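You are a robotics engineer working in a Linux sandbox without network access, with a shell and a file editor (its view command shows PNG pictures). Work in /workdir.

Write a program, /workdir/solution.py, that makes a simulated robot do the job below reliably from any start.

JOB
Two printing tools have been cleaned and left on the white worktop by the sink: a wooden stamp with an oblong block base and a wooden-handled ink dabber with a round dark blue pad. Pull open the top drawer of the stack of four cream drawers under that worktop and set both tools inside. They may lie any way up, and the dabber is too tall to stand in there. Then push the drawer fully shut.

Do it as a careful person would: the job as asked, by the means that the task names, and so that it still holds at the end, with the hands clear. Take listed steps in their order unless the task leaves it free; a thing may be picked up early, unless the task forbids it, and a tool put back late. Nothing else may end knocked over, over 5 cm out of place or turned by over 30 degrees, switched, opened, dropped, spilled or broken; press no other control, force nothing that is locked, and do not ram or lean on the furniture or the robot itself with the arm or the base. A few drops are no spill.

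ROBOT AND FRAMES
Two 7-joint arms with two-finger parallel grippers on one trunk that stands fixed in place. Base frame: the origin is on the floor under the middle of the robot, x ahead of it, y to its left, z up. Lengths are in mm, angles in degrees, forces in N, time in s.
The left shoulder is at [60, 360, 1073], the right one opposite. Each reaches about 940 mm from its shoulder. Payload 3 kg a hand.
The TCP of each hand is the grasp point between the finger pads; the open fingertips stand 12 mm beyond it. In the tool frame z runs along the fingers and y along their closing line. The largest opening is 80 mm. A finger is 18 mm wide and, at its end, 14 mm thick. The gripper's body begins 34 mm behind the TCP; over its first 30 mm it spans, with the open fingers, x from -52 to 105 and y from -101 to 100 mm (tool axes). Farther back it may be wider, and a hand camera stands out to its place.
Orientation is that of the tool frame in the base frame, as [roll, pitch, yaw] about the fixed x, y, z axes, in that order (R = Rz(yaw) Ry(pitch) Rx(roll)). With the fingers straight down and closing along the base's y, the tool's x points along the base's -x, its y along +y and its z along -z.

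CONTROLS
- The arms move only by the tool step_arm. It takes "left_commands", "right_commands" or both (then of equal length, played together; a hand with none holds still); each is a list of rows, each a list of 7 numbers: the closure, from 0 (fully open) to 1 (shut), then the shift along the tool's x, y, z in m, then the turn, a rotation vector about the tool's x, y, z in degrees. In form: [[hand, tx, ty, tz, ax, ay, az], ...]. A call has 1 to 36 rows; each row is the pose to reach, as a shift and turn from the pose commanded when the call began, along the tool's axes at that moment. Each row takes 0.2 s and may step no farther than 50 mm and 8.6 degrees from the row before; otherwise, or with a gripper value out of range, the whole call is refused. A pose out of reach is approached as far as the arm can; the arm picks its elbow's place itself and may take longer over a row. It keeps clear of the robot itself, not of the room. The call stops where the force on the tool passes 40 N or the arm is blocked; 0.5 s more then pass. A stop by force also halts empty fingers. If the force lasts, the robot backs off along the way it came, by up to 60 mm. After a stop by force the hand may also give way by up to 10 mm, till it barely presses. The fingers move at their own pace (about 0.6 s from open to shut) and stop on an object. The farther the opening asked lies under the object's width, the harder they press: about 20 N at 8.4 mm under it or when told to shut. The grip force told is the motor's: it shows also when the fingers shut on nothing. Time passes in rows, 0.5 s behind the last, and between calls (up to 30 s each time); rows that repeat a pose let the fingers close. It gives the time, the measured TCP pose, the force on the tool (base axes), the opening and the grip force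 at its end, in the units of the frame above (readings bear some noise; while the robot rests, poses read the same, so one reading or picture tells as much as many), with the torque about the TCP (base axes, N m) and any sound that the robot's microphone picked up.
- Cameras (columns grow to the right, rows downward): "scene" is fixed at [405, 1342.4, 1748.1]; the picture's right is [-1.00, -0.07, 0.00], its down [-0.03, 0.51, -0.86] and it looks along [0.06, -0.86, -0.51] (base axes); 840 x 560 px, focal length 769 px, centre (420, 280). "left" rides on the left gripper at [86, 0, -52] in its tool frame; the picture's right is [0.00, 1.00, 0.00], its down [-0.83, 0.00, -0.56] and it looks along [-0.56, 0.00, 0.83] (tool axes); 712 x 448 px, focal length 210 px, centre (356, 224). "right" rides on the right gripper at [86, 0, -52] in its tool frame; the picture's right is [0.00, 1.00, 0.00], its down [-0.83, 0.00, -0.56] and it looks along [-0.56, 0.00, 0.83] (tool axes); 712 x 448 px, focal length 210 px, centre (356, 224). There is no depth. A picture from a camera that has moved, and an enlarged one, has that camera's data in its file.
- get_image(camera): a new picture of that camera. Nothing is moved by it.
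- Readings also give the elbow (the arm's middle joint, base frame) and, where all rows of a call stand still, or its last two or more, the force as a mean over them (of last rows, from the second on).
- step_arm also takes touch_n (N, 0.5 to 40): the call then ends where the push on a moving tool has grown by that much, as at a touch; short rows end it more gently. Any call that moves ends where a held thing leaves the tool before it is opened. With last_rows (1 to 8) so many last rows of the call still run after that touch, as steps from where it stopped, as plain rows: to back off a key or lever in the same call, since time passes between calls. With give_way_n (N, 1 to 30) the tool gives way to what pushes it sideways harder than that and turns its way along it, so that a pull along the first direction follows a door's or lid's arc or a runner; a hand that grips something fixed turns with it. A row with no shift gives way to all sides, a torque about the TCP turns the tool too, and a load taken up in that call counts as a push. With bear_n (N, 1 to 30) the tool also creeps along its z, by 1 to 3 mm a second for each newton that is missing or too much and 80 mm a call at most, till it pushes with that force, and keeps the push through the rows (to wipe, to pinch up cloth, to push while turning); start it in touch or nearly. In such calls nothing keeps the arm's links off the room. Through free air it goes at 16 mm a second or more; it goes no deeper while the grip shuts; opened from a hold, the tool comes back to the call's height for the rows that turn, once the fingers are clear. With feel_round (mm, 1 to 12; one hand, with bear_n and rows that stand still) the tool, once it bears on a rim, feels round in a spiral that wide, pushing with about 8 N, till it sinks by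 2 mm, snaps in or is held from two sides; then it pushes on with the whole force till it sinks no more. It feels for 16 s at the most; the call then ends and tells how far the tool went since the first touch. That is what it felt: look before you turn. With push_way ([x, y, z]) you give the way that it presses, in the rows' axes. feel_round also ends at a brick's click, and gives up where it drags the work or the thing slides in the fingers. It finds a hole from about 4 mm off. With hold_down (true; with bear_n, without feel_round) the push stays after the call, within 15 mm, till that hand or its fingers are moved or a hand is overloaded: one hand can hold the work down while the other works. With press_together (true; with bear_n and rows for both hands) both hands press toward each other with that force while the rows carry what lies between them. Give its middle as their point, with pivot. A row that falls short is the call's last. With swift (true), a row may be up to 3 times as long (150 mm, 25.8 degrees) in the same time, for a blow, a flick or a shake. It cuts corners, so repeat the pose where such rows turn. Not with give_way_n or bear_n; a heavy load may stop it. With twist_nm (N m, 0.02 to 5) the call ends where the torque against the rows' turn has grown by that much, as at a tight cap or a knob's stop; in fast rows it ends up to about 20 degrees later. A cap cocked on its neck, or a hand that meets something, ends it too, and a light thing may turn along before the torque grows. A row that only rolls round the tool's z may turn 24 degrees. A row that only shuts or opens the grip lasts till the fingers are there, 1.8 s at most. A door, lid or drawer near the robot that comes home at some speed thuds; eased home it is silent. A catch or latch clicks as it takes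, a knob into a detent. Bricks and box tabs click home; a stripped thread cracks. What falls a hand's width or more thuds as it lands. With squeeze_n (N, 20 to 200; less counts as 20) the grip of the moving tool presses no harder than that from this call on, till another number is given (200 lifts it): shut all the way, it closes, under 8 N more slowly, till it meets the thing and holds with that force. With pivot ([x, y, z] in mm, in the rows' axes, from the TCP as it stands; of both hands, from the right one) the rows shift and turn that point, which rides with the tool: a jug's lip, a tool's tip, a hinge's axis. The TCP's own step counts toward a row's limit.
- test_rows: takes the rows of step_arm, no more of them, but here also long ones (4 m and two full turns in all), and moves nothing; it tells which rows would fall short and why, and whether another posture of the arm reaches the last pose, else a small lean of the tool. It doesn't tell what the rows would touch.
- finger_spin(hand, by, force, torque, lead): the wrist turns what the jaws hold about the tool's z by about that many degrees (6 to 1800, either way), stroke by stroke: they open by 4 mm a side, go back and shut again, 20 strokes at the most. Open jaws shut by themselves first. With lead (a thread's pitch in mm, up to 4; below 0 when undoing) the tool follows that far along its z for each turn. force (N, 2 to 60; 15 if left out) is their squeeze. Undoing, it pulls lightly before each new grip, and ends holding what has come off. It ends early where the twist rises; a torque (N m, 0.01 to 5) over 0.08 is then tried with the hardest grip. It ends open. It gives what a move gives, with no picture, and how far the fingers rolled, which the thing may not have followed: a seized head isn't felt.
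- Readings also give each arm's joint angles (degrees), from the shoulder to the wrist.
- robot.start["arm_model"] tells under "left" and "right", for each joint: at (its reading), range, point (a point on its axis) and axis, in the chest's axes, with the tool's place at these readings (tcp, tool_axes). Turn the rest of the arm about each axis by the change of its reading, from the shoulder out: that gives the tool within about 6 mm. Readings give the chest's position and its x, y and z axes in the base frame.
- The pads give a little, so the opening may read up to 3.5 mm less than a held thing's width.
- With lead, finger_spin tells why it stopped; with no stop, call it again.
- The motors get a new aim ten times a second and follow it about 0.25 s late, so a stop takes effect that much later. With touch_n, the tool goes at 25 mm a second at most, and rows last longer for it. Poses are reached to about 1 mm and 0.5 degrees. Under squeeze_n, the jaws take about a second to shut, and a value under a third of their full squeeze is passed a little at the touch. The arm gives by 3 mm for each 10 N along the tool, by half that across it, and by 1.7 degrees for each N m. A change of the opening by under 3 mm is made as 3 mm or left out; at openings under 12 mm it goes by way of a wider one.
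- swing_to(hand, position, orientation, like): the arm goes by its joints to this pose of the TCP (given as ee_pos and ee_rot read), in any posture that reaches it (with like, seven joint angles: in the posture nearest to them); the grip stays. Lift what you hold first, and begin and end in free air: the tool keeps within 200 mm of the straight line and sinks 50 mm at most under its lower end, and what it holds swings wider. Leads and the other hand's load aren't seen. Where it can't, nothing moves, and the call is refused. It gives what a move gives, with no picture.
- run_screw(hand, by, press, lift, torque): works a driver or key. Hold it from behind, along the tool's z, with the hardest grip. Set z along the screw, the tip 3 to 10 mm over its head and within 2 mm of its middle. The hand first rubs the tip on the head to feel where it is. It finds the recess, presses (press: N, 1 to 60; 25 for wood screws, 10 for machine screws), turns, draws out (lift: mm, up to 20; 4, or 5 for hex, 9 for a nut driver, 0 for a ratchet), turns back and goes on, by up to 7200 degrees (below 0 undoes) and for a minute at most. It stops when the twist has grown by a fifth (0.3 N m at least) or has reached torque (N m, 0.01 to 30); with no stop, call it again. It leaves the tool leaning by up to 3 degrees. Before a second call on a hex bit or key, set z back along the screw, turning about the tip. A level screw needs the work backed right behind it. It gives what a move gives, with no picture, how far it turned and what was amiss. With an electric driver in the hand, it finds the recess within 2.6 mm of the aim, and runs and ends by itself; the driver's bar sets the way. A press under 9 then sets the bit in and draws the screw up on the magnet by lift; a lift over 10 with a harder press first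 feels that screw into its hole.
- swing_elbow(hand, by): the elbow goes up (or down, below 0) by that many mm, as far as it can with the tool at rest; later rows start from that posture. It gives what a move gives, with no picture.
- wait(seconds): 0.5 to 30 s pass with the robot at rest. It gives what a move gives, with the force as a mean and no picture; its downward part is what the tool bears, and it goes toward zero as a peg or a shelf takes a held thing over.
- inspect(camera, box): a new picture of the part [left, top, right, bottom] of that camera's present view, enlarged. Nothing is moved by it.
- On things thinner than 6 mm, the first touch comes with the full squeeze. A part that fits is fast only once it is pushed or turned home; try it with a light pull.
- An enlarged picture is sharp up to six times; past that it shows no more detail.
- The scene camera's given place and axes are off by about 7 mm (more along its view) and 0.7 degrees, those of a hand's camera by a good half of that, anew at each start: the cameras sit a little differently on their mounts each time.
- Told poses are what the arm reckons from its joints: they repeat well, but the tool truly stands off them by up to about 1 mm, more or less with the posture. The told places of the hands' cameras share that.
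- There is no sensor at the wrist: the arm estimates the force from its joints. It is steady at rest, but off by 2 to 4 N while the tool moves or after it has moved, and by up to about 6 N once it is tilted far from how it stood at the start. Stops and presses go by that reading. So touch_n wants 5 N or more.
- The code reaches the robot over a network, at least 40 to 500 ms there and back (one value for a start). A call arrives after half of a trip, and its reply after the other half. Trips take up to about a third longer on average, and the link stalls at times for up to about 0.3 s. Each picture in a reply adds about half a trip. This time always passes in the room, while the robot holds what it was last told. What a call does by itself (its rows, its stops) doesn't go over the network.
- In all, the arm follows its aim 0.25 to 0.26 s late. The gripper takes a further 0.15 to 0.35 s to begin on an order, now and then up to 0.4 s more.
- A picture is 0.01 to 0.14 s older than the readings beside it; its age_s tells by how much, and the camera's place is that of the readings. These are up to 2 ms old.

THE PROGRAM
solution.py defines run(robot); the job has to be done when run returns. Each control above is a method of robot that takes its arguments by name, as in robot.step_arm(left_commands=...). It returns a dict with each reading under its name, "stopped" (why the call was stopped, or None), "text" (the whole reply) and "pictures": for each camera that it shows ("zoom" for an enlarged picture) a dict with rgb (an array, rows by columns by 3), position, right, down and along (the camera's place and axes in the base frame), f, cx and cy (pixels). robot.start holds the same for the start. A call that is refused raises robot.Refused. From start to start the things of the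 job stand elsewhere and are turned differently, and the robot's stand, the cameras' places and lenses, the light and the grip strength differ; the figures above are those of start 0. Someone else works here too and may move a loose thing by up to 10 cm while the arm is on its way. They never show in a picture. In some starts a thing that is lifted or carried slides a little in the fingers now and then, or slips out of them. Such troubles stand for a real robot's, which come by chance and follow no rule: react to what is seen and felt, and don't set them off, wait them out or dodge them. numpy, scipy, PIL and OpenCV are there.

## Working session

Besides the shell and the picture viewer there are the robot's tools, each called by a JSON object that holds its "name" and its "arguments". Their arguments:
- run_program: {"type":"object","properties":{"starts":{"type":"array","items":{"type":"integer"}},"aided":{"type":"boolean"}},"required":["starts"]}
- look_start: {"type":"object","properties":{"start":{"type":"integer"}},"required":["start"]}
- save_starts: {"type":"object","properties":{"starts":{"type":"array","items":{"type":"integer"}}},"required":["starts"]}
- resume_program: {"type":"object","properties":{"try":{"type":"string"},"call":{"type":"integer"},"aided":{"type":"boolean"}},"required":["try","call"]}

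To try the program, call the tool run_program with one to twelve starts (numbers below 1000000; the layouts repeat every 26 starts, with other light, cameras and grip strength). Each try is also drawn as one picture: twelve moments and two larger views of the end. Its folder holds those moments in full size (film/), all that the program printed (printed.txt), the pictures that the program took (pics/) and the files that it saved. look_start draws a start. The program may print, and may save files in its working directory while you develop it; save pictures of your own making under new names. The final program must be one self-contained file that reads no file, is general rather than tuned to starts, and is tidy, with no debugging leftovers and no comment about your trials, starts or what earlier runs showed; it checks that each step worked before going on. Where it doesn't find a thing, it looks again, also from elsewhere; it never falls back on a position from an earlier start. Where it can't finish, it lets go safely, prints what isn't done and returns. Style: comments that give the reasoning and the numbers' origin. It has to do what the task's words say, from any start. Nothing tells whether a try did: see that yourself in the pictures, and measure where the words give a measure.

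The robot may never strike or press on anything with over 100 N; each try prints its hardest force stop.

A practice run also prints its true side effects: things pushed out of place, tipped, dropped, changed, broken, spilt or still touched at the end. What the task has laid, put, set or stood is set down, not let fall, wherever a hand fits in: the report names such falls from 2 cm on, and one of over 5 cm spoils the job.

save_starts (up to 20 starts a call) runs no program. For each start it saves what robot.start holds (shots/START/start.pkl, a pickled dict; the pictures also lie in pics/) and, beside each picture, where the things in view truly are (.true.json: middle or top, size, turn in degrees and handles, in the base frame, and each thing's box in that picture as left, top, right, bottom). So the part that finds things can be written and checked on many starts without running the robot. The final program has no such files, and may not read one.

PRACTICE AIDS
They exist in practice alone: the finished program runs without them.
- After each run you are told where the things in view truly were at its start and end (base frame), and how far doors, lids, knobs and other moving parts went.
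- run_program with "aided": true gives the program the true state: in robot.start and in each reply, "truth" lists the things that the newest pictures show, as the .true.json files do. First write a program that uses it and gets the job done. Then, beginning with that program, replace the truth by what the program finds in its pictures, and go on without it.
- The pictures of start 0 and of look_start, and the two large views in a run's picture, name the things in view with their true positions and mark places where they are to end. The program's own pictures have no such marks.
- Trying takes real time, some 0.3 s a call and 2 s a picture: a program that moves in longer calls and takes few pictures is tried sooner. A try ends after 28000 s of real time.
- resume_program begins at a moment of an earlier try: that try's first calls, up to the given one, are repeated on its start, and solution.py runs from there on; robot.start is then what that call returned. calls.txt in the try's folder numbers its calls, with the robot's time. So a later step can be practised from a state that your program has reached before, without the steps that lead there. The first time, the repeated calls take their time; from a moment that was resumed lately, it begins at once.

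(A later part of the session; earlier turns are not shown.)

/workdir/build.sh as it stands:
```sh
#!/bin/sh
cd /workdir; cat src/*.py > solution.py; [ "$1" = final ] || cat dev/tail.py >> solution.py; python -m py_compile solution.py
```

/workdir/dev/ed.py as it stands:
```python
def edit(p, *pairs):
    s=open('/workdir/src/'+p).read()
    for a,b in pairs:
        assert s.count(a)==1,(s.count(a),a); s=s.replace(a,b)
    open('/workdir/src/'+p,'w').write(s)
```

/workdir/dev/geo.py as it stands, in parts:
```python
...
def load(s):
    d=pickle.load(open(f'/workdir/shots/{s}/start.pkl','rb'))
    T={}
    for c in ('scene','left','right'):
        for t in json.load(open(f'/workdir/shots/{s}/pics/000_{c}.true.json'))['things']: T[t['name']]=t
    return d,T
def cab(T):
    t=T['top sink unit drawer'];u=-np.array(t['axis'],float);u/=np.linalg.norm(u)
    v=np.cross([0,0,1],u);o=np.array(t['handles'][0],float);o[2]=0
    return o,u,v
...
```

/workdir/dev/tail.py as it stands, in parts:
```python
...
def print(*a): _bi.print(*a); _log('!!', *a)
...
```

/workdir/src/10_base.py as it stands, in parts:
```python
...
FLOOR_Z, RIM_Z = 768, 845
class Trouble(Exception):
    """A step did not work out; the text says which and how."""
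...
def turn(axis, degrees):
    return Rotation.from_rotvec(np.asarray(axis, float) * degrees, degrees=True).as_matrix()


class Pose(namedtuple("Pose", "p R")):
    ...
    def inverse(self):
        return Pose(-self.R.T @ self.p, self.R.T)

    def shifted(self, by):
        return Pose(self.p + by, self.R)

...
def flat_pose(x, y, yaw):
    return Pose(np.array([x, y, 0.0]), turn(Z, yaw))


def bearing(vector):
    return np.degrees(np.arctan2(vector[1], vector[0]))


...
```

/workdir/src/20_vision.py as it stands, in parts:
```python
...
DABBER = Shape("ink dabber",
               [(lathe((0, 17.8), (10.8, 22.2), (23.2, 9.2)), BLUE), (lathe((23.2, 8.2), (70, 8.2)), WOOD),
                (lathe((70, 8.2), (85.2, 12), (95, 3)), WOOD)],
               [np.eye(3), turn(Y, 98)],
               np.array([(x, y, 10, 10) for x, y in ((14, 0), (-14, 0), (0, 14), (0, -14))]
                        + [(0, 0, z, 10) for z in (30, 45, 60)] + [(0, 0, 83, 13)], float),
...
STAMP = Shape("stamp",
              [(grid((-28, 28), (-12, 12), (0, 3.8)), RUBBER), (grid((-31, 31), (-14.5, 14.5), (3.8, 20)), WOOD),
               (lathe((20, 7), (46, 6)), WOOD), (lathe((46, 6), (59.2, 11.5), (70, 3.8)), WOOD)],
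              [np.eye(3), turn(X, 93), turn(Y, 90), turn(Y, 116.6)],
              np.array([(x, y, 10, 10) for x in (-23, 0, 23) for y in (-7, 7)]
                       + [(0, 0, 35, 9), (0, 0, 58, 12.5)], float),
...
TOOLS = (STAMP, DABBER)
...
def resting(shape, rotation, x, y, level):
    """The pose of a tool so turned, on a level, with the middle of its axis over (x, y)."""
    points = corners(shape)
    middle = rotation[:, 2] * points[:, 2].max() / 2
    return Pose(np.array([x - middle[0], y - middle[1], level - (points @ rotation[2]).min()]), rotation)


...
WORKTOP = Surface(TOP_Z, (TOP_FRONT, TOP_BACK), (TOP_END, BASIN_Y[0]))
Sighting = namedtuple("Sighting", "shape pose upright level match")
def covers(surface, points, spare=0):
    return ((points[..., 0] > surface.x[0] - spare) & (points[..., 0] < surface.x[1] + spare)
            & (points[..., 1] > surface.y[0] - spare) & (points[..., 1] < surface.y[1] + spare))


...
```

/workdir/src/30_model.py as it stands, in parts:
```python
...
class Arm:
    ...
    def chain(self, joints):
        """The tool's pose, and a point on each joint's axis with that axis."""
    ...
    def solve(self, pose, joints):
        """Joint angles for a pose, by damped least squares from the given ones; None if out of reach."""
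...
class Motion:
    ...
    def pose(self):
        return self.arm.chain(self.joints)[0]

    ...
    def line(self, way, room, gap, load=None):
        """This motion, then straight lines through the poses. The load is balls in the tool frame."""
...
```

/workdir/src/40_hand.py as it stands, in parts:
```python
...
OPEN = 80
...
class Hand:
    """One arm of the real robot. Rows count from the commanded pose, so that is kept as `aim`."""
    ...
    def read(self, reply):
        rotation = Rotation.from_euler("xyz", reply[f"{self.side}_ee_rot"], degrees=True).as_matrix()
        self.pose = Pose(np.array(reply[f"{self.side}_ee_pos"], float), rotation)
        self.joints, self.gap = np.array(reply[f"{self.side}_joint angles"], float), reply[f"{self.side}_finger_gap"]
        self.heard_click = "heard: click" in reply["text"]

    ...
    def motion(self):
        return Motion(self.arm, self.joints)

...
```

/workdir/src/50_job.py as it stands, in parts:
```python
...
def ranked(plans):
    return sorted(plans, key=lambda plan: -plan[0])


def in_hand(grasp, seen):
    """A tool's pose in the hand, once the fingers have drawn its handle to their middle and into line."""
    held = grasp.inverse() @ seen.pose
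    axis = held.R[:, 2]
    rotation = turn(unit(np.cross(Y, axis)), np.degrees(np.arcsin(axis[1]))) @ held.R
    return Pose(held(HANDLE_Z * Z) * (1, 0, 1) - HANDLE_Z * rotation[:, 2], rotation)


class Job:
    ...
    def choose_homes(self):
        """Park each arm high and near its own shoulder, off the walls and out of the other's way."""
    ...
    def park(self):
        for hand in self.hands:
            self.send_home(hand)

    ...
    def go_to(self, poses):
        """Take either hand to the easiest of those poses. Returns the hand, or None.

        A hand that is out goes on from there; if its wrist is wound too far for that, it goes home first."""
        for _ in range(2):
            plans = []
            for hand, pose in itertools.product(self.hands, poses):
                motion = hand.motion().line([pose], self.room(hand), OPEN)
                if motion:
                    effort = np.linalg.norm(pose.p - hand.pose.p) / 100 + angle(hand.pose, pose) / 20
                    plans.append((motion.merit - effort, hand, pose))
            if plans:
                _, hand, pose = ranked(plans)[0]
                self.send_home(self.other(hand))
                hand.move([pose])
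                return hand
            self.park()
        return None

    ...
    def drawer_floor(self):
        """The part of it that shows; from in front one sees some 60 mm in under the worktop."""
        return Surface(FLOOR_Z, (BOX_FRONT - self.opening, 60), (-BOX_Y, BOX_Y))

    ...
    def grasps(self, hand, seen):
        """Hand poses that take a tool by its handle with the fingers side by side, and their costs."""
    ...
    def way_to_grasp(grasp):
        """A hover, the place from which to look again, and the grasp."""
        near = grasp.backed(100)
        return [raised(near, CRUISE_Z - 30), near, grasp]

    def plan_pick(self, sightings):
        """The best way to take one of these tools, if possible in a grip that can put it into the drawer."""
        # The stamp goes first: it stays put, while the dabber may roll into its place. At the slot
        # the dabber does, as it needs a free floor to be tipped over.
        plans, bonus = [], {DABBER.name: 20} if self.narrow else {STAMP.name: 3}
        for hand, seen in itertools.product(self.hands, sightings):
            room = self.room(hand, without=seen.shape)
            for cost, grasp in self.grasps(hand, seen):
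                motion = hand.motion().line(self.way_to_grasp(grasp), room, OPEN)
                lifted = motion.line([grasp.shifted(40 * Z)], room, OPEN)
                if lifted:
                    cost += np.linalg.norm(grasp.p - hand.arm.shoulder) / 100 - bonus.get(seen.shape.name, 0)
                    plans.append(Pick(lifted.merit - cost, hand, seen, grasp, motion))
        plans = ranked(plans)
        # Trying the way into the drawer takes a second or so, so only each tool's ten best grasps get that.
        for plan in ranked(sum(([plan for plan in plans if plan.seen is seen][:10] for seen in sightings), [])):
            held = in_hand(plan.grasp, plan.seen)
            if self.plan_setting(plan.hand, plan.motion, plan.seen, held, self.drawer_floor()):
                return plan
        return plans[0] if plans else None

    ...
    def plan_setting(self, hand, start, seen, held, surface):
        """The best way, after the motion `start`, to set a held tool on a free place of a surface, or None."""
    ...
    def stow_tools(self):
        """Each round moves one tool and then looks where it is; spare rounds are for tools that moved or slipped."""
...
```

```bash
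cd /workdir && cat > dev/mc.py <<'EOF'
import os,sys,time,glob,io,contextlib; sys.path.insert(0,'dev')
import geo
exec(''.join(open(f).read() for f in sorted(glob.glob('src/*.py'))))
np.set_printoptions(precision=0,suppress=True,linewidth=200)
class Fake: pass
W=Fake()
def play(self,poses,**o):
    for p in poses:
        q=self.arm.solve(p,self.joints)
        if q is None: self.aim=self.pose; raise Trouble('FAKE out of reach')
        self.joints=q; self.aim=self.pose=p
        d=W.true.get(DABBER.name)
        if W.shift is not None and d and np.linalg.norm(p.p-d.pose(60*Z))<70:
            W.true[DABBER.name]=d._replace(pose=d.pose.shifted(W.shift)); W.shift=None
    return False
def swing(self,q): self.joints=q;self.aim=self.pose=self.arm.chain(q)[0]
def set_gap(self,gap):
    self.closure=1-gap/OPEN; self.gap=gap
    if gap==0:
        for n,s in list(W.true.items()):
            if min(np.linalg.norm(s.pose(h*Z)-self.pose.p) for h in range(40,90,5))<14:
                W.held=(s,in_hand(self.pose,s)); del W.true[n]; self.gap=16
    elif W.held:
        s,h=W.held; W.held=None; P=self.pose@h
        if P.p[2]>880: W.true[s.shape.name]=s._replace(pose=P); W.log.append(f'regrasp{W.j.cabinet.inverse()(P.p)[:2]}')
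        elif W.j.narrow: pass
        else:
            up=s.shape is STAMP
            if not up: m=self.pose.p; P=resting(DABBER,turn(Z,bearing(P.R[:,2]))@DABBER.rests[1],m[0],m[1],FLOOR_Z)
            W.true[s.shape.name]=Sighting(s.shape,P,up,FLOOR_Z,1)
Hand.play=play;Hand.swing=swing;Hand.set_gap=set_gap;Hand.reaches=lambda s,w: True;Hand.look=lambda s: s.pose
def find(self,shape,view,surface,before=None):
    s=W.true.get(shape.name); return s if s and s.level==surface.z else None
Job.find=find
def setup(s):
    d,T=geo.load(s);o,u,vv=geo.cab(T);r=Fake();r.start=d;j=Job(r);j.cabinet=flat_pose(o[0],o[1],bearing(u))
    for sh,n in ((DABBER,'ink dabber'),(STAMP,'thank you stamp')):
        j.tools[sh.name]=Sighting(sh,flat_pose(*T[n]['centre'][:2],T[n]['yaw']).shifted(910*Z),True,910,1)
    return j
R=float(os.environ.get('R',100)); A=eval(os.environ.get('A','range(0,360,45)'))
for s in map(int,sys.argv[1:]):
    for a in A:
        j=W.j=setup(s); W.true=dict(j.tools); W.held=None; W.log=[]; W.shift=None
        shift=j.cabinet.R@turn(Z,a)@X*R; p=j.tools[DABBER.name].pose.p+shift; c=j.cabinet.inverse()(p)
        if not covers(WORKTOP,c,-25) or np.linalg.norm(p-j.tools[STAMP.name].pose.p)<60: continue
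        j.choose_homes(); j.opening=93.5 if s==18 else 296.; W.shift=shift; t=time.time(); out=io.StringIO()
        with contextlib.redirect_stdout(out):
            try: j.stow_tools(); j.park()
            except Trouble as e: print('GIVEUP',e)
        msgs=[l for l in out.getvalue().split('\n') if l and 'from where it was seen' not in l]
        print(s,a,c[:2],'OK' if all(map(j.stowed,TOOLS)) else 'FAIL',*W.log,*msgs[:4],f'{time.time()-t:.0f}s',flush=True)
EOF
export OMP_NUM_THREADS=1 OPENBLAS_NUM_THREADS=1
(python dev/mc.py 18 0 7 9 11 13 1 2 3 4 5 6 > dev/mc1.txt 2>&1 &) ; (python dev/mc.py 25 24 23 22 21 19 17 16 14 12 10 8 > dev/mc2.txt 2>&1 &) ; sleep 560; cat dev/mc1.txt dev/mc2.txt
```

```text
18 0 [ 344. -139.] OK regrasp[100. 150.] 15s
18 45 [315. -69.] OK regrasp[100. 150.] 15s
18 90 [244. -39.] OK regrasp[100. 150.] 15s
18 135 [173. -69.] OK regrasp[100. 150.] 15s
18 180 [ 144. -139.] OK regrasp[100. 150.] 15s
18 225 [ 173. -210.] OK regrasp[100. 150.] 15s
18 315 [ 315. -210.] OK regrasp[100. 150.] 16s
0 0 [ 420. -165.] FAIL GIVEUP the ink dabber cannot be reached 11s
0 45 [391. -94.] OK 11s
0 90 [320. -65.] OK 12s
0 135 [249. -94.] OK 12s
0 180 [ 220. -165.] OK 12s
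0 225 [ 249. -236.] OK 12s
0 315 [ 391. -236.] OK 12s
7 0 [ 404. -117.] OK 13s
7 45 [375. -46.] OK 13s
7 180 [ 204. -117.] OK 13s
7 225 [ 233. -188.] OK 13s
7 270 [ 304. -217.] OK 13s
7 315 [ 375. -188.] OK 13s
9 0 [ 416. -163.] OK 12s
9 45 [387. -92.] OK 12s
9 90 [316. -63.] OK 11s
9 135 [245. -92.] OK 11s
9 180 [ 216. -163.] OK 11s
9 225 [ 245. -234.] OK 11s
9 315 [ 387. -234.] OK 11s
11 90 [244. 288.] OK 14s
11 135 [173. 259.] OK 14s
11 180 [144. 188.] OK 15s
11 225 [173. 117.] OK 14s
11 270 [244.  88.] OK 14s
11 315 [315. 117.] OK 14s
13 0 [347. -43.] OK 14s
13 45 [318.  28.] OK 14s
13 90 [247.  57.] OK 14s
13 135 [176.  28.] OK 14s
13 180 [147. -43.] OK 14s
13 225 [ 176. -114.] OK 14s
13 270 [ 247. -143.] OK 14s
13 315 [ 318. -114.] OK 13s
1 0 [ 179. -162.] OK 13s
25 0 [ 184. -224.] OK 11s
25 45 [ 155. -153.] OK 10s
25 90 [  84. -124.] OK 10s
24 0 [ 307. -135.] OK 11s
24 45 [278. -64.] OK 10s
24 90 [207. -35.] OK 11s
24 135 [136. -64.] OK 10s
24 180 [ 107. -135.] OK 10s
24 225 [ 136. -206.] OK 10s
24 270 [ 207. -235.] OK 11s
24 315 [ 278. -206.] OK 10s
23 0 [263. -36.] OK 12s
23 45 [234.  35.] OK 12s
23 90 [163.  64.] OK 12s
23 135 [92. 35.] OK 12s
23 180 [ 63. -36.] OK 12s
23 225 [  92. -107.] OK 12s
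23 270 [ 163. -136.] OK 12s
23 315 [ 234. -107.] OK 12s
22 0 [ 168. -221.] OK 11s
22 45 [ 139. -150.] OK 10s
22 90 [  68. -121.] OK 11s
21 0 [203.  -4.] OK 11s
21 90 [103.  96.] OK 11s
21 135 [32. 67.] OK 11s
21 225 [ 32. -75.] OK 11s
21 270 [ 103. -104.] OK 11s
21 315 [174. -75.] OK 11s
19 0 [249. -56.] OK 10s
19 45 [220.  15.] OK 10s
19 90 [149.  44.] OK 10s
19 135 [78. 15.] OK 10s
19 180 [ 49. -56.] OK 9s
19 225 [  78. -127.] OK 10s
19 270 [ 149. -156.] OK 10s
19 315 [ 220. -127.] OK 10s
17 0 [246. -85.] OK 11s
17 45 [217. -14.] OK 11s
17 90 [146.  15.] OK 11s
17 135 [ 75. -14.] OK 11s
17 180 [ 46. -85.] OK 11s
17 225 [  75. -156.] OK 11s
17 270 [ 146. -185.] OK 11s
17 315 [ 217. -156.] OK 11s
16 0 [343. -23.] OK 14s
16 45 [314.  48.] OK 14s
16 135 [172.  48.] OK 13s
16 180 [143. -23.] OK 13s
16 225 [172. -94.] OK 13s
```

```bash
cd /workdir && export OMP_NUM_THREADS=1 OPENBLAS_NUM_THREADS=1 && sed -i "s/f'regrasp{W.j/f'regrasp {s.shape.name}{W.j/" dev/mc.py && R=0 A='[0]' python dev/mc.py 18 && A='[315,180]' python dev/mc.py 18; sleep 420; tail -n +44 dev/mc1.txt | grep -v -E "OK [0-9]+s"; grep -v -E "OK [0-9]+s" dev/mc2.txt; wc -l dev/mc?.txt; pgrep -f mc.py
```

```text
18 0 [ 244. -139.] OK regrasp stamp[100. 150.] 16s
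18 315 [ 315. -210.] OK regrasp stamp[100. 150.] 23s
18 180 [ 144. -139.] OK regrasp stamp[100. 150.] 23s
  70 dev/mc1.txt
  76 dev/mc2.txt
 146 total
```

```bash
cd /workdir && cat > /tmp/e.py <<'EOF'
import sys; sys.path.insert(0,'/workdir/dev')
from ed import edit
edit('50_job.py',
('''        # The stamp goes first: it stays put, while the dabber may roll into its place. At the slot
        # the dabber does, as it needs a free floor to be tipped over.
        plans, bonus = [], {DABBER.name: 20} if self.narrow else {STAMP.name: 3}
''','''        plans = []
'''),
('''                    cost += np.linalg.norm(grasp.p - hand.arm.shoulder) / 100 - bonus.get(seen.shape.name, 0)
''','''                    # The stamp had better go first: it stays put, while the dabber may roll into its place.
                    cost += np.linalg.norm(grasp.p - hand.arm.shoulder) / 100 - 3 * (seen.shape is STAMP)
'''),
('''        plans = ranked(plans)
        # Trying''','''        # At the slot the dabber has to go first, as it needs a free floor to be tipped over.
        plans = ranked([plan for plan in plans if self.narrow and plan.seen.shape is DABBER] or plans)
        # Trying'''))
EOF
python /tmp/e.py && ./build.sh final && cat > /tmp/d.py <<'EOF'
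import sys; sys.argv=['x']
exec(open('/workdir/dev/mc.py').read())
j=W.j=setup(18); W.true=dict(j.tools); W.held=None; W.log=[]; W.shift=None
j.choose_homes(); j.opening=93.5
def hp(P): 
    c = j.cabinet.inverse() @ P
    return f'{c.p} h{bearing(np.cross(c.R[:,1],Z)):.0f} t{np.degrees(np.arctan2(-c.R[2,0],-c.R[2,2])):.0f}'
del j.tools[DABBER.name]
seen=j.tools[STAMP.name]
for hand in j.hands:
    room=j.room(hand,without=STAMP)
    for cost,g in list(j.grasps(hand,seen))[:4]:
        m=hand.motion().line(j.way_to_grasp(g),room,OPEN)
        p=m and j.plan_setting(hand,m,seen,in_hand(g,seen),j.drawer_floor())
        print(hand.side,round(cost),hp(g),bool(m),round(m.clearance,1),round(m.slack,1),m.joints,p and round(p.merit,1))
EOF
python /tmp/d.py; grep -E "plan_pick|plan_setting" runs/026_start1058/log.txt runs/021_start1006/log.txt runs/021_start1032/log.txt | cut -c1-220
```

```text
left -25 [198. 124. 971.] h80 t15 False -21.1 15.4 [ 46.  40.  15.  53. -21.  88.  86.] <__main__.Motion object at 0x7f9279d10a60>
left -25 [198. 124. 971.] h-100 t-15 False -3.7 20 [ 56.  31.  -3.  64. -10.  89. -50.] <__main__.Motion object at 0x7f9279d10d00>
left -23 [198. 124. 971.] h-100 t15 False 15 0 [ 49.  53. -12.  31.  23.  96. -71.] <__main__.Motion object at 0x7f9279d10a60>
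left -23 [198. 124. 971.] h80 t-15 False 15 0 [43. 48.  6. 38.  7. 97. 75.] <__main__.Motion object at 0x7f9279d10d00>
right -25 [198. 124. 971.] h80 t15 True 15 20 [ 16.   2. -20. 135.  19.  32. -55.] None
right -25 [198. 124. 971.] h-100 t-15 False 15 3.9 [-28. -15.  19. 132.  20.  54. 115.] <__main__.Motion object at 0x7f9279d10d00>
right -23 [198. 124. 971.] h-100 t15 False 15 0 [-28. -10.  27. 118.  -6.  78. 106.] <__main__.Motion object at 0x7f9279d10a60>
right -23 [198. 124. 971.] h80 t-15 True 15 20 [  5.  12.  -6. 117.  -8.  64. -31.] None
runs/026_start1058/log.txt:> plan_setting 0.0s None
runs/026_start1058/log.txt:> plan_setting 0.1s (6, '[ 242.5 -139.7 1031. ] head 180 tilt -15', '[-26.9 290.  936.4] head -180 tilt -26', '[-15.5 125.  861.9] head -180 tilt -24')
runs/026_start1058/log.txt:> plan_pick 8.1s (70, 'right', 'ink dabber', '[ 242.5 -139.7  996. ] head 180 tilt -15')
runs/026_start1058/log.txt:> plan_setting 0.1s (6, '[ 242.3 -144.  1030.9] head 180 tilt -15', '[-28.5 290.  935.7] head -180 tilt -26', '[-17.1 125.  861.3] head -180 tilt -24')
runs/026_start1058/log.txt:> plan_setting 0.0s None
runs/026_start1058/log.txt:> plan_setting 0.0s (11, '[ 196.4  124.1 1006.3] head 84 tilt -15', '[-22.1 290.  911.9] head -180 tilt -26', '[-15.3 156.  862.3] head -180 tilt -32')
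runs/026_start1058/log.txt:> plan_pick 5.8s (43, 'right', 'stamp', '[197.1 124.4 971. ] head 84 tilt -15')
runs/026_start1058/log.txt:> plan_setting 0.0s (11, '[ 197.6  121.6 1006.1] head 84 tilt -15', '[-21.8 290.  911.9] head -180 tilt -26', '[-15.  156.  862.4] head -180 tilt -32')
runs/021_start1006/log.txt:> plan_setting 0.0s None
runs/021_start1006/log.txt:> plan_setting 0.1s (6, '[ 241.5 -138.1 1031.9] head 180 tilt -15', '[-26.9 290.  936.4] head -180 tilt -26', '[-15.5 125.  861.9] head -180 tilt -24')
runs/021_start1006/log.txt:> plan_pick 4.5s (70, 'right', 'ink dabber', '[ 241.9 -137.1  996. ] head -180 tilt -15')
runs/021_start1006/log.txt:> plan_setting 0.0s None
runs/021_start1006/log.txt:> plan_setting 0.1s (6, '[ 299.4 -144.3 1031.1] head 180 tilt -15', '[-26.9 290.  936.4] head -180 tilt -26', '[-15.5 125.  861.9] head -180 tilt -24')
runs/021_start1006/log.txt:> plan_pick 4.4s (69, 'right', 'ink dabber', '[ 299.4 -144.3  996. ] head -180 tilt -15')
runs/021_start1006/log.txt:> plan_setting 0.1s (6, '[ 300.  -136.2 1032.9] head -180 tilt -15', '[-25.2 290.  938.2] head -180 tilt -26', '[-13.7 125.  863.6] head -180 tilt -24')
runs/021_start1006/log.txt:> plan_setting 0.0s None
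runs/021_start1006/log.txt:> plan_setting 0.0s (11, '[ 196.   127.2 1006.3] head 82 tilt -15', '[-22.1 290.  911.9] head -180 tilt -26', '[-15.3 156.  862.3] head -180 tilt -32')
runs/021_start1006/log.txt:> plan_pick 2.2s (43, 'right', 'stamp', '[196.6 127.5 971. ] head 82 tilt -15')
runs/021_start1006/log.txt:> plan_setting 0.0s None
runs/021_start1006/log.txt:> plan_setting 0.7s (23, '[ 196.7  129.1 1006.6] head 83 tilt -15', '[100.  -50.  989.7] head -0 tilt -15', '[100.  -50.  969.7] head -0 tilt -15')
runs/021_start1006/log.txt:> plan_setting 0.0s (5, '[  96.7  -50.7 1006. ] head 177 tilt -15', '[-22.1 290.  911.9] head -180 tilt -26', '[-15.3 156.  862.3] head -180 tilt -32')
runs/021_start1006/log.txt:> plan_pick 1.5s (44, 'right', 'stamp', '[ 96.7 -50.7 971. ] head 177 tilt -15')
runs/021_start1006/log.txt:> plan_setting 0.0s (4, '[  95.8  -49.4 1006. ] head 177 tilt -15', '[-23.2 290.3 911.8] head -180 tilt -26', '[-16.4 156.3 862.1] head -180 tilt -32')
runs/021_start1032/log.txt:> plan_setting 0.0s None
runs/021_start1032/log.txt:> plan_setting 0.1s (6, '[ 241.1 -138.8 1031. ] head 180 tilt -15', '[-26.9 290.  936.4] head -180 tilt -26', '[-15.5 125.  861.9] head -180 tilt -24')
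runs/021_start1032/log.txt:> plan_pick 4.5s (70, 'right', 'ink dabber', '[ 241.1 -138.8  996. ] head 180 tilt -15')
runs/021_start1032/log.txt:> plan_setting 0.1s (6, '[ 241.4 -144.5 1030.6] head 180 tilt -15', '[-27.8 289.7 936.2] head -180 tilt -26', '[-16.4 124.7 861.8] head -180 tilt -24')
runs/021_start1032/log.txt:> plan_setting 0.0s None
runs/021_start1032/log.txt:> plan_setting 0.0s (11, '[ 196.6  123.3 1006.3] head 90 tilt -15', '[-22.1 290.  911.9] head -180 tilt -26', '[-15.3 156.  862.3] head -180 tilt -32')
runs/021_start1032/log.txt:> plan_pick 2.4s (43, 'right', 'stamp', '[197.3 123.5 971. ] head 90 tilt -15')
runs/021_start1032/log.txt:> plan_setting 0.0s (11, '[ 197.8  121.6 1005.8] head 90 tilt -15', '[-22.  290.2 912.1] head -180 tilt -26', '[-15.3 156.2 862.6] head -180 tilt -32')
```

```bash
cd /workdir && export OMP_NUM_THREADS=1 OPENBLAS_NUM_THREADS=1 && (R=60 python dev/mc.py 18 > dev/mc1.txt &) ; python dev/mc.py 18; sleep 20; cat dev/mc1.txt; ./build.sh final; awk 'length > 120' solution.py; diff dev/solution_v21.py solution.py
```

```text
18 0 [ 344. -139.] OK regrasp stamp[100. 150.] 16s
18 45 [315. -69.] OK regrasp stamp[100. 150.] 15s
18 90 [244. -39.] OK regrasp stamp[100. 150.] 16s
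18 135 [173. -69.] OK regrasp stamp[100. 150.] 17s
18 180 [ 144. -139.] OK regrasp stamp[100. 150.] 17s
18 225 [ 173. -210.] OK regrasp stamp[100. 150.] 15s
18 315 [ 315. -210.] OK regrasp stamp[100. 150.] 15s
18 0 [ 304. -139.] OK regrasp stamp[100. 150.] 16s
18 45 [286. -97.] OK regrasp stamp[100. 150.] 15s
18 90 [244. -79.] OK regrasp stamp[100. 150.] 16s
18 135 [202. -97.] OK regrasp stamp[100. 150.] 16s
18 180 [ 184. -139.] OK regrasp stamp[100. 150.] 17s
18 225 [ 202. -182.] OK regrasp stamp[100. 150.] 15s
18 270 [ 244. -199.] OK regrasp stamp[100. 150.] 15s
18 315 [ 286. -182.] OK regrasp stamp[100. 150.] 16s
826,838c826,842
<         """Take either hand to the easiest of those poses; a hand that is out goes on. Returns the hand, or None."""
<         plans = []
<         for hand, pose in itertools.product(self.hands, poses):
<             motion = hand.motion().line([pose], self.room(hand), OPEN)
<             if motion:
<                 effort = np.linalg.norm(pose.p - hand.pose.p) / 100 + angle(hand.pose, pose) / 20
<                 plans.append((motion.merit - effort, hand, pose))
<         if not plans:
<             return None
<         _, hand, pose = ranked(plans)[0]
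<         self.send_home(self.other(hand))
<         hand.move([pose])
<         return hand
---
>         """Take either hand to the easiest of those poses. Returns the hand, or None.
> 
>         A hand that is out goes on from there; if its wrist is wound too far for that, it goes home first."""
>         for _ in range(2):
>             plans = []
>             for hand, pose in itertools.product(self.hands, poses):
>                 motion = hand.motion().line([pose], self.room(hand), OPEN)
>                 if motion:
>                     effort = np.linalg.norm(pose.p - hand.pose.p) / 100 + angle(hand.pose, pose) / 20
>                     plans.append((motion.merit - effort, hand, pose))
>             if plans:
>                 _, hand, pose = ranked(plans)[0]
>                 self.send_home(self.other(hand))
>                 hand.move([pose])
>                 return hand
>             self.park()
>         return None
1112,1114c1116
<         # The stamp goes first: it stays put, while the dabber may roll into its place. At the slot
<         # the dabber does, as it needs a free floor to be tipped over.
<         plans, bonus = [], {DABBER.name: 20} if self.narrow else {STAMP.name: 3}
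---
>         plans = []
1121c1123,1124
<                     cost += np.linalg.norm(grasp.p - hand.arm.shoulder) / 100 - bonus.get(seen.shape.name, 0)
---
>                     # The stamp had better go first: it stays put, while the dabber may roll into its place.
>                     cost += np.linalg.norm(grasp.p - hand.arm.shoulder) / 100 - 3 * (seen.shape is STAMP)
1123c1126,1127
<         plans = ranked(plans)
---
>         # At the slot the dabber has to go first, as it needs a free floor to be tipped over.
>         plans = ranked([plan for plan in plans if self.narrow and plan.seen.shape is DABBER] or plans)
```

{"name": "run_program", "arguments": {"starts": [148]}}

```text
start 148: the program ran to its end; ended at 338 s after 114 calls; force stops 0; side effects: none; picture: runs/032_start148/film.png
truly, at the start (base frame, mm): top sink unit drawer middle [538.0, -506.0, 788.0], slid to 0.0 (shut 0.0, open 455.0); thank you stamp middle [599.0, -391.0, 945.0], turned -55.0 degrees; ink dabber middle [445.0, -610.0, 957.0], turned -104.0 degrees; washing-up liquid middle [615.0, -799.0, 1022.0], turned -135.0 degrees; plastic cup middle [793.0, -565.0, 952.0], turned 45.0 degrees
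truly, at the end (base frame, mm): top sink unit drawer middle [538.0, -506.0, 788.0], slid to -0.0 (shut 0.0, open 455.0); thank you stamp middle [585.0, -354.0, 783.0], turned 37.0 degrees; ink dabber middle [481.0, -367.0, 786.0], turned -28.0 degrees
truly, parts that move: top sink unit drawer slides from 0 (shut) to 455 (open) mm: 0 at the start, 0 to 95.7 on the way, -0 at the end; second sink unit drawer slides from 0 (shut) to 455 (open) mm: 0 at the start, 0 to 0 on the way, 0 at the end; third sink unit drawer slides from 0 (shut) to 455 (open) mm: 0 at the start, 0 to 0 on the way, 0 at the end
Looking again: the ink dabber does not pass the slot.
Done: both tools are in the drawer and it is shut.
```

```bash
cd /workdir && cat > dev/sheet2.py <<'EOF'
from PIL import Image, ImageDraw
import glob,sys
fs=[f for f in sorted(glob.glob(f'/workdir/runs/{sys.argv[1]}/pics/*.png')) if 'scene' not in f][2:]
W,H=445,280; im=Image.new('RGB',(W*3,H*((len(fs)+2)//3)))
for i,f in enumerate(fs):
    p=Image.open(f).convert('RGB').resize((W,H)); ImageDraw.Draw(p).text((4,4),f.split('/')[-1],fill=(255,255,0)); im.paste(p,(i%3*W,i//3*H))
im.save('/workdir/dev/s148.png')
EOF
python dev/sheet2.py 032_start148; sed -n 28,62p runs/032_start148/calls.txt | tr '\n' ';'
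```

```text
28 84.6 s step_arm;29 86.4 s swing_to;30 88.2 s swing_to;31 98.2 s step_arm;32 98.5 s get_image;33 101.3 s step_arm;34 101.6 s get_image;35 103.1 s step_arm;36 107.7 s step_arm;37 109.1 s step_arm;38 110.8 s step_arm;39 118.8 s step_arm;40 120.0 s step_arm;41 128.0 s step_arm;42 132.1 s step_arm;43 140.1 s step_arm;44 142.9 s step_arm;45 145.0 s step_arm;46 146.8 s step_arm;47 147.1 s test_rows;48 149.3 s step_arm;49 151.3 s step_arm;50 153.4 s swing_to;51 155.4 s swing_to;52 157.4 s swing_to;53 159.9 s step_arm;54 160.2 s get_image;55 162.6 s swing_to;56 172.5 s step_arm;57 172.8 s get_image;58 175.6 s step_arm;59 175.9 s get_image;60 177.4 s step_arm;61 182.2 s step_arm;62 183.8 s step_arm;
```

View /workdir/dev/s148.png

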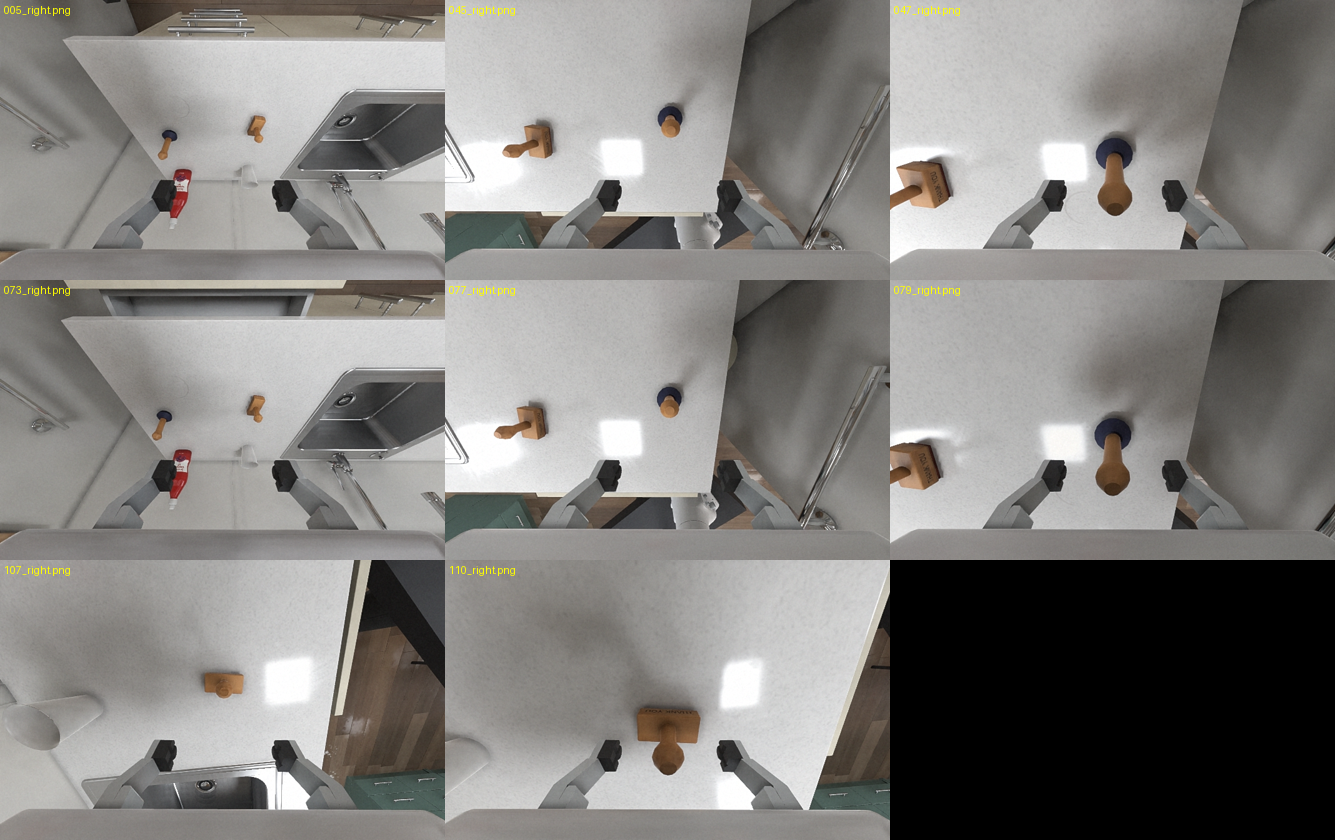

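```bash
cd /workdir && cp solution.py dev/solution_v22.py && cat > solution.py <<'EOF'
import numpy as np
from scipy.spatial.transform import Rotation
def show(r, tag):
    p = np.array(r['right_ee_pos']); R = Rotation.from_euler('xyz', r['right_ee_rot'], degrees=True)
    c = lambda q: (Rotation.from_euler('z', 45, degrees=True).apply(np.array(q) - (371.1, -339.1, 0))).round(1)
    print(tag, 'tcp', c(p), 'F', r['right_force'], 'gap', r['right_finger_gap'], r['stopped'])
    for t in r.get('truth', []):
        if t['name'] == 'ink dabber': print('   ', c(t['centre']), 'inhand', R.inv().apply(np.array(t['centre']) - p).round(1), 'tilt', t['tilt'])
def run(robot):
    show(robot.start, 'start')
    show(robot.get_image(camera='right'), 'img')
    robot.get_image(camera='scene')
EOF
```

```text
(no output)
```

{"name": "resume_program", "arguments": {"try": "032_start148", "call": 38, "aided": true}}

```text
start 148: the program crashed; ended at 111 s after 1 calls; force stops 0; side effects: dabber is still touched; picture: runs/033_start148/film.png
truly, at the start (base frame, mm): top sink unit drawer middle [538.0, -506.0, 788.0], slid to 0.0 (shut 0.0, open 455.0); thank you stamp middle [599.0, -391.0, 945.0], turned -55.0 degrees; ink dabber middle [445.0, -610.0, 957.0], turned -104.0 degrees; washing-up liquid middle [615.0, -799.0, 1022.0], turned -135.0 degrees; plastic cup middle [793.0, -565.0, 952.0], turned 45.0 degrees
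truly, at the end (base frame, mm): top sink unit drawer middle [471.0, -439.0, 788.0], slid to 95.4 (shut 0.0, open 455.0); thank you stamp middle [599.0, -391.0, 945.0], turned -55.0 degrees; ink dabber middle [445.0, -609.0, 992.0], turned -104.0 degrees; washing-up liquid middle [615.0, -799.0, 1022.0], turned -135.0 degrees; plastic cup middle [793.0, -565.0, 952.0], turned 45.0 degrees; second sink unit drawer middle [538.0, -506.0, 642.0], slid to 0.0 (shut 0.0, open 455.0)
truly, parts that move: top sink unit drawer slides from 0 (shut) to 455 (open) mm: 0 at the start, 0 to 95.7 on the way, 95.4 at the end; second sink unit drawer slides from 0 (shut) to 455 (open) mm: 0 at the start, 0 to 0 on the way, 0 at the end; third sink unit drawer slides from 0 (shut) to 455 (open) mm: 0 at the start, 0 to 0 on the way, 0 at the end
start tcp [ 243.2 -139.4 1030.9] F [0.1, -0.5, 0.0] gap 24.6 None
    [ 242.4 -139.3  993. ] inhand [-10.5  -0.1  36.4] tilt 0
Traceback (most recent call last):
  File "solution.py", line 11, in run
    show(robot.get_image(camera='right'), 'img')
    ~~~~^^^^^^^^^^^^^^^^^^^^^^^^^^^^^^^^^^^^^^^^
  File "solution.py", line 4, in show
    p = np.array(r['right_ee_pos']); R = Rotation.from_euler('xyz', r['right_ee_rot'], degrees=True)
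                 ~^^^^^^^^^^^^^^^^
KeyError: 'right_ee_pos'
```

{"name": "resume_program", "arguments": {"try": "032_start148", "call": 39, "aided": true}}

```text
start 148: the program crashed; ended at 119 s after 1 calls; force stops 0; side effects: dabber is still touched; picture: runs/034_start148/film.png
truly, at the start (base frame, mm): top sink unit drawer middle [538.0, -506.0, 788.0], slid to 0.0 (shut 0.0, open 455.0); thank you stamp middle [599.0, -391.0, 945.0], turned -55.0 degrees; ink dabber middle [445.0, -610.0, 957.0], turned -104.0 degrees; washing-up liquid middle [615.0, -799.0, 1022.0], turned -135.0 degrees; plastic cup middle [793.0, -565.0, 952.0], turned 45.0 degrees
truly, at the end (base frame, mm): top sink unit drawer middle [471.0, -439.0, 788.0], slid to 95.4 (shut 0.0, open 455.0); thank you stamp middle [599.0, -391.0, 945.0], turned -55.0 degrees; ink dabber middle [547.0, -108.0, 898.0], turned -104.0 degrees
truly, parts that move: top sink unit drawer slides from 0 (shut) to 455 (open) mm: 0 at the start, 0 to 95.4 on the way, 95.4 at the end; second sink unit drawer slides from 0 (shut) to 455 (open) mm: 0 at the start, 0 to 0 on the way, 0 at the end
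start tcp [-46.1 291.3 936.7] F [0.0, 0.0, -0.1] gap 24.6 None
    [-39.  287.8 898. ] inhand [-10.3   3.6  37.9] tilt 12
Traceback (most recent call last):
  File "solution.py", line 11, in run
    show(robot.get_image(camera='right'), 'img')
    ~~~~^^^^^^^^^^^^^^^^^^^^^^^^^^^^^^^^^^^^^^^^
  File "solution.py", line 4, in show
    p = np.array(r['right_ee_pos']); R = Rotation.from_euler('xyz', r['right_ee_rot'], degrees=True)
                 ~^^^^^^^^^^^^^^^^
KeyError: 'right_ee_pos'
```

{"name": "resume_program", "arguments": {"try": "032_start148", "call": 40, "aided": true}}

```text
start 148: the program crashed; ended at 121 s after 1 calls; force stops 0; side effects: dabber is still touched; picture: runs/035_start148/film.png
truly, at the start (base frame, mm): top sink unit drawer middle [538.0, -506.0, 788.0], slid to 0.0 (shut 0.0, open 455.0); thank you stamp middle [599.0, -391.0, 945.0], turned -55.0 degrees; ink dabber middle [445.0, -610.0, 957.0], turned -104.0 degrees; washing-up liquid middle [615.0, -799.0, 1022.0], turned -135.0 degrees; plastic cup middle [793.0, -565.0, 952.0], turned 45.0 degrees
truly, at the end (base frame, mm): top sink unit drawer middle [471.0, -439.0, 788.0], slid to 95.4 (shut 0.0, open 455.0); thank you stamp middle [599.0, -391.0, 945.0], turned -55.0 degrees; ink dabber middle [561.0, -120.0, 898.0], turned -104.0 degrees
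truly, parts that move: top sink unit drawer slides from 0 (shut) to 455 (open) mm: 0 at the start, 0 to 95.4 on the way, 95.4 at the end; second sink unit drawer slides from 0 (shut) to 455 (open) mm: 0 at the start, 0 to 0 on the way, 0 at the end
start tcp [-27.7 291.3 936.4] F [0.4, 1.4, -0.7] gap 24.6 None
    [-20.6 289.2 898. ] inhand [-10.4   2.2  37.6] tilt 11
Traceback (most recent call last):
  File "solution.py", line 11, in run
    show(robot.get_image(camera='right'), 'img')
    ~~~~^^^^^^^^^^^^^^^^^^^^^^^^^^^^^^^^^^^^^^^^
  File "solution.py", line 4, in show
    p = np.array(r['right_ee_pos']); R = Rotation.from_euler('xyz', r['right_ee_rot'], degrees=True)
                 ~^^^^^^^^^^^^^^^^
KeyError: 'right_ee_pos'
```

```bash
cd /workdir && cp dev/solution_v22.py solution.py
```

```text
(no output)
```

```bash
cd /workdir && cat > solution.py <<'EOF'
import numpy as np
from scipy.spatial.transform import Rotation
def show(r, tag):
    p = np.array(r['right_ee_pos']); R = Rotation.from_euler('xyz', r['right_ee_rot'], degrees=True)
    c = lambda q: (Rotation.from_euler('z', 45, degrees=True).apply(np.array(q) - (371.1, -339.1, 0))).round(1)
    print(tag, 'tcp', c(p), r['right_ee_rot'], 'F', r['right_force'], 'gap', r['right_finger_gap'], r['stopped'])
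    print(r['text'][-500:])
    for t in r.get('truth', []):
        if t['name'] == 'ink dabber': print('   ', c(t['centre']), 'inhand', R.inv().apply(np.array(t['centre']) - p).round(1), 'tilt', t['tilt'])
def run(robot):
    show(robot.start, 'start')
    robot.get_image(camera='right')
EOF
```

```text
(no output)
```

{"name": "resume_program", "arguments": {"try": "032_start148", "call": 41, "aided": true}}

```text
start 148: the program ran to its end; ended at 129 s after 1 calls; force stops 0; side effects: dabber is still touched; picture: runs/036_start148/film.png
truly, at the start (base frame, mm): top sink unit drawer middle [538.0, -506.0, 788.0], slid to 0.0 (shut 0.0, open 455.0); thank you stamp middle [599.0, -391.0, 945.0], turned -55.0 degrees; ink dabber middle [445.0, -610.0, 957.0], turned -104.0 degrees; washing-up liquid middle [615.0, -799.0, 1022.0], turned -135.0 degrees; plastic cup middle [793.0, -565.0, 952.0], turned 45.0 degrees
truly, at the end (base frame, mm): top sink unit drawer middle [471.0, -439.0, 788.0], slid to 95.4 (shut 0.0, open 455.0); thank you stamp middle [599.0, -391.0, 945.0], turned -55.0 degrees; ink dabber middle [462.0, -218.0, 899.0], turned -105.0 degrees; second sink unit drawer middle [538.0, -506.0, 642.0], slid to 0.0 (shut 0.0, open 455.0)
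truly, parts that move: top sink unit drawer slides from 0 (shut) to 455 (open) mm: 0 at the start, 0 to 95.4 on the way, 95.4 at the end; second sink unit drawer slides from 0 (shut) to 455 (open) mm: 0 at the start, 0 to 0 on the way, 0 at the end
start tcp [-28.6 150.  936.6] [-179.8, -25.9, -45.1] F [0.2, 0.3, 0.5] gap 24.6 None
02.2, 12.1]
left_elbow: [-111.0, 474.0, 1327.0]
right_ee_pos: [457.0, -212.8, 936.6]
right_ee_rot: [-179.8, -25.9, -45.1]
right_force: [0.2, 0.3, 0.5]
right_torque: [0.06, -0.04, 0.1]
right_finger_gap: 24.6
right_gripper_force: 39.8
right_joint angles: [32.2, -9.5, -7.5, 153.6, -47.2, 35.7, -71.1]
right_elbow: [89.9, -354.1, 1397.9]
right joints allow a turn about the tool's z of: [190.0, -140.0]
chest position: [-0.0, -0.0, 1072.9]
chest axes: [[1.0, 0.0, 0.0], [0.0, 1.0, 0.0], [0.0, 0.0, 1.0]]
    [-21.4 149.9 899. ] inhand [-9.9  0.3 37. ] tilt 11
```

```bash
cd /workdir && cp dev/solution_v22.py solution.py; ls runs/036*/pics; grep -h -A12 "plan_setting 0.1s (6" runs/026_start1058/log.txt | grep -E "step_arm" | cut -c1-250 | tail -8
```

```text
060_right.json
060_right.png
  #42 140.9 step_arm r c[-17.4 125.5 861.7] F[1.0, 1.7, -1.9] gap 24.7 q[25, 1, -6, 154, -60, 24, -60] {'touch_n': 15} INHAND [-8.5 -1.  37.5] tilt 10
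  #43 142.8 step_arm r c[-17.2 125.4 861.6] F[0.8, 2.0, -1.2] gap 33.8 q[25, 1, -7, 154, -60, 24, -60]  INHAND [-3.9 -1.7 49.2] tilt 0
  #44 149.3 step_arm r c[-24.1 125.  887.2] F[0.5, 1.8, -0.2] gap 33.8 q[27, -3, -5, 156, -64, 31, -55] 
  #45 151.2 step_arm r c[-24.2 125.  887.3] F[0.5, 1.8, -0.2] gap 69.8 q[27, -3, -5, 156, -64, 31, -55] 
  #46 153.8 step_arm r c[ -9.3 125.7 861.6] F[1.2, 1.0, 0.0] gap 69.8 q[26, 2, -6, 153, -70, 28, -50] {'touch_n': 8}
  #47 157.3 step_arm r c[ -9.5 125.7 861.6] F[1.2, 1.0, -0.1] gap 0.0 q[26, 2, -6, 153, -70, 28, -50] 
  #48 158.8 step_arm r c[ -9.5 125.7 861.6] F[1.2, 0.9, -0.1] gap 0.0 q[26, 2, -6, 153, -70, 28, -50] 
  #49 160.7 step_arm r c[ -9.5 125.7 861.6] F[1.2, 1.0, -0.1] gap 34.1 q[26, 2, -6, 153, -70, 28, -50] 
```

```bash
cd /workdir && cat > solution.py <<'EOF'
import numpy as np
from scipy.spatial.transform import Rotation
def show(r, tag):
    p = np.array(r['right_ee_pos']); R = Rotation.from_euler('xyz', r['right_ee_rot'], degrees=True)
    c = lambda q: (Rotation.from_euler('z', 45, degrees=True).apply(np.array(q) - (371.1, -339.1, 0))).round(1)
    print(tag, 'tcp', c(p), r['right_ee_rot'], 'F', r['right_force'], 'gap', r['right_finger_gap'], r['stopped'], r['right_joint angles'], r['right_torque'])
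    for t in r.get('truth', []):
        if t['name'] == 'ink dabber': print('   ', c(t['centre']), 'inhand', R.inv().apply(np.array(t['centre']) - p).round(1), 'tilt', t['tilt'])
def run(robot):
    show(robot.start, 'start')
    robot.get_image(camera='right')
EOF
```

```text
(no output)
```

{"name": "resume_program", "arguments": {"try": "032_start148", "call": 42, "aided": true}}

```text
start 148: the program ran to its end; ended at 137 s after 1 calls; force stops 0; side effects: dabber is still touched; picture: runs/037_start148/film.png
truly, at the start (base frame, mm): top sink unit drawer middle [538.0, -506.0, 788.0], slid to 0.0 (shut 0.0, open 455.0); thank you stamp middle [599.0, -391.0, 945.0], turned -55.0 degrees; ink dabber middle [445.0, -610.0, 957.0], turned -104.0 degrees; washing-up liquid middle [615.0, -799.0, 1022.0], turned -135.0 degrees; plastic cup middle [793.0, -565.0, 952.0], turned 45.0 degrees
truly, at the end (base frame, mm): top sink unit drawer middle [471.0, -439.0, 788.0], slid to 95.4 (shut 0.0, open 455.0); thank you stamp middle [599.0, -391.0, 945.0], turned -55.0 degrees; ink dabber middle [450.0, -245.0, 823.0], turned -104.0 degrees; second sink unit drawer middle [538.0, -506.0, 642.0], slid to 0.0 (shut 0.0, open 455.0)
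truly, parts that move: top sink unit drawer slides from 0 (shut) to 455 (open) mm: 0 at the start, 0 to 95.4 on the way, 95.4 at the end; second sink unit drawer slides from 0 (shut) to 455 (open) mm: 0 at the start, 0 to 0 on the way, 0 at the end
start tcp [-16.8 127.  861.9] [179.8, -24.1, -45.1] F [1.0, 0.0, -0.1] gap 24.4 None [28.1, 1.3, -9.7, 154.9, -60.6, 24.6, -60.3] [0.01, 0.15, 0.05]
    [-10.7 122.3 823. ] inhand [-10.3   4.5  38. ] tilt 13
```

```bash
cd /workdir && cp dev/solution_v22.py solution.py; ls runs/037*/pics; cat dev/slot2d.py | head -70
```

```text
062_right.json
062_right.png
import numpy as np, sys
from scipy.optimize import differential_evolution
def dens(P):
    P=np.array(P,float); return np.vstack([np.linspace(a,b,max(2,int(np.linalg.norm(b-a)/1.5))) for a,b in zip(P,np.roll(P,-1,0))])
def sym(pr): return dens([(r,z) for z,r in pr]+[(-r,z) for z,r in pr[::-1]])
TOOL={'dab':sym([(0,18.5),(5,22.5),(11,23.5),(17,19),(23,10),(25,9),(70,9),(78,12),(84,13),(90,11),(95,4)]),
      'sta':sym([(0,16),(21,16),(21,8),(46,7),(53,11),(59,12.5),(65,10.5),(70,4)])}
# hand: (ahead, back)
HAND=dens([(9,-12),(9,8),(10,34),(21,34),(52,50),(56,90),(-31,90),(-31,64),(-21,34),(-10,34),(-9,8),(-9,-12)])
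def sd(P,b):
    d=np.maximum(np.array([b[0],b[2]])-P,P-np.array([b[1],b[3]]))
    return (np.linalg.norm(np.maximum(d,0),axis=1)+np.minimum(d.max(1),0)).min()
def rot(P,a):
    a=np.radians(a); return np.c_[P[:,0]*np.cos(a)-P[:,1]*np.sin(a),P[:,0]*np.sin(a)+P[:,1]*np.cos(a)]
O=float(sys.argv[1])
B=[(37.5-O,55.5-O,700,877),(40-O,67.5-O,700,845),(-3.5,200,880,910),(55,200,855,880)]
def clear(n,h,dl,x,z,a,window=False):
    T=rot(TOOL[n],a)+(x,z); tcp=rot(np.array([[0,h]]),a)[0]+(x,z); H=rot(HAND,a+dl)+tcp
    P=np.vstack([T,H]); c=min(sd(P,b) for b in B)
    if window: c=min(c,P[:,1].min()-845)
    return c,tcp,T[:,1].min()
if __name__=='__main__' and len(sys.argv)>2:
  for n,h in (('dab',86),('sta',61)):
    for dl in (5,10,15,20):
        r=differential_evolution(lambda v:-clear(n,h,dl,*v,True)[0],[(-30,10),(845,870),(0,40)],seed=0,tol=1e-3,maxiter=40)
        print(n,dl,'window',r.x.round(1),round(-r.fun,1),end=' | ')
        for z in (845,835,820,810,800,785,775):
            r=differential_evolution(lambda v:-clear(n,h,dl,v[0],z,v[1])[0],[(-30,60),(0,50)],seed=0,tol=1e-3,maxiter=25)
            print(z,r.x.round(0),round(-r.fun,1),end=' ')
        print(flush=True)
```

```bash
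cd /workdir && ./build.sh final && cmp solution.py dev/solution_v22.py && md5sum solution.py
```

```text
378fe0b871a5fc02cc3827e216681356  solution.py
```

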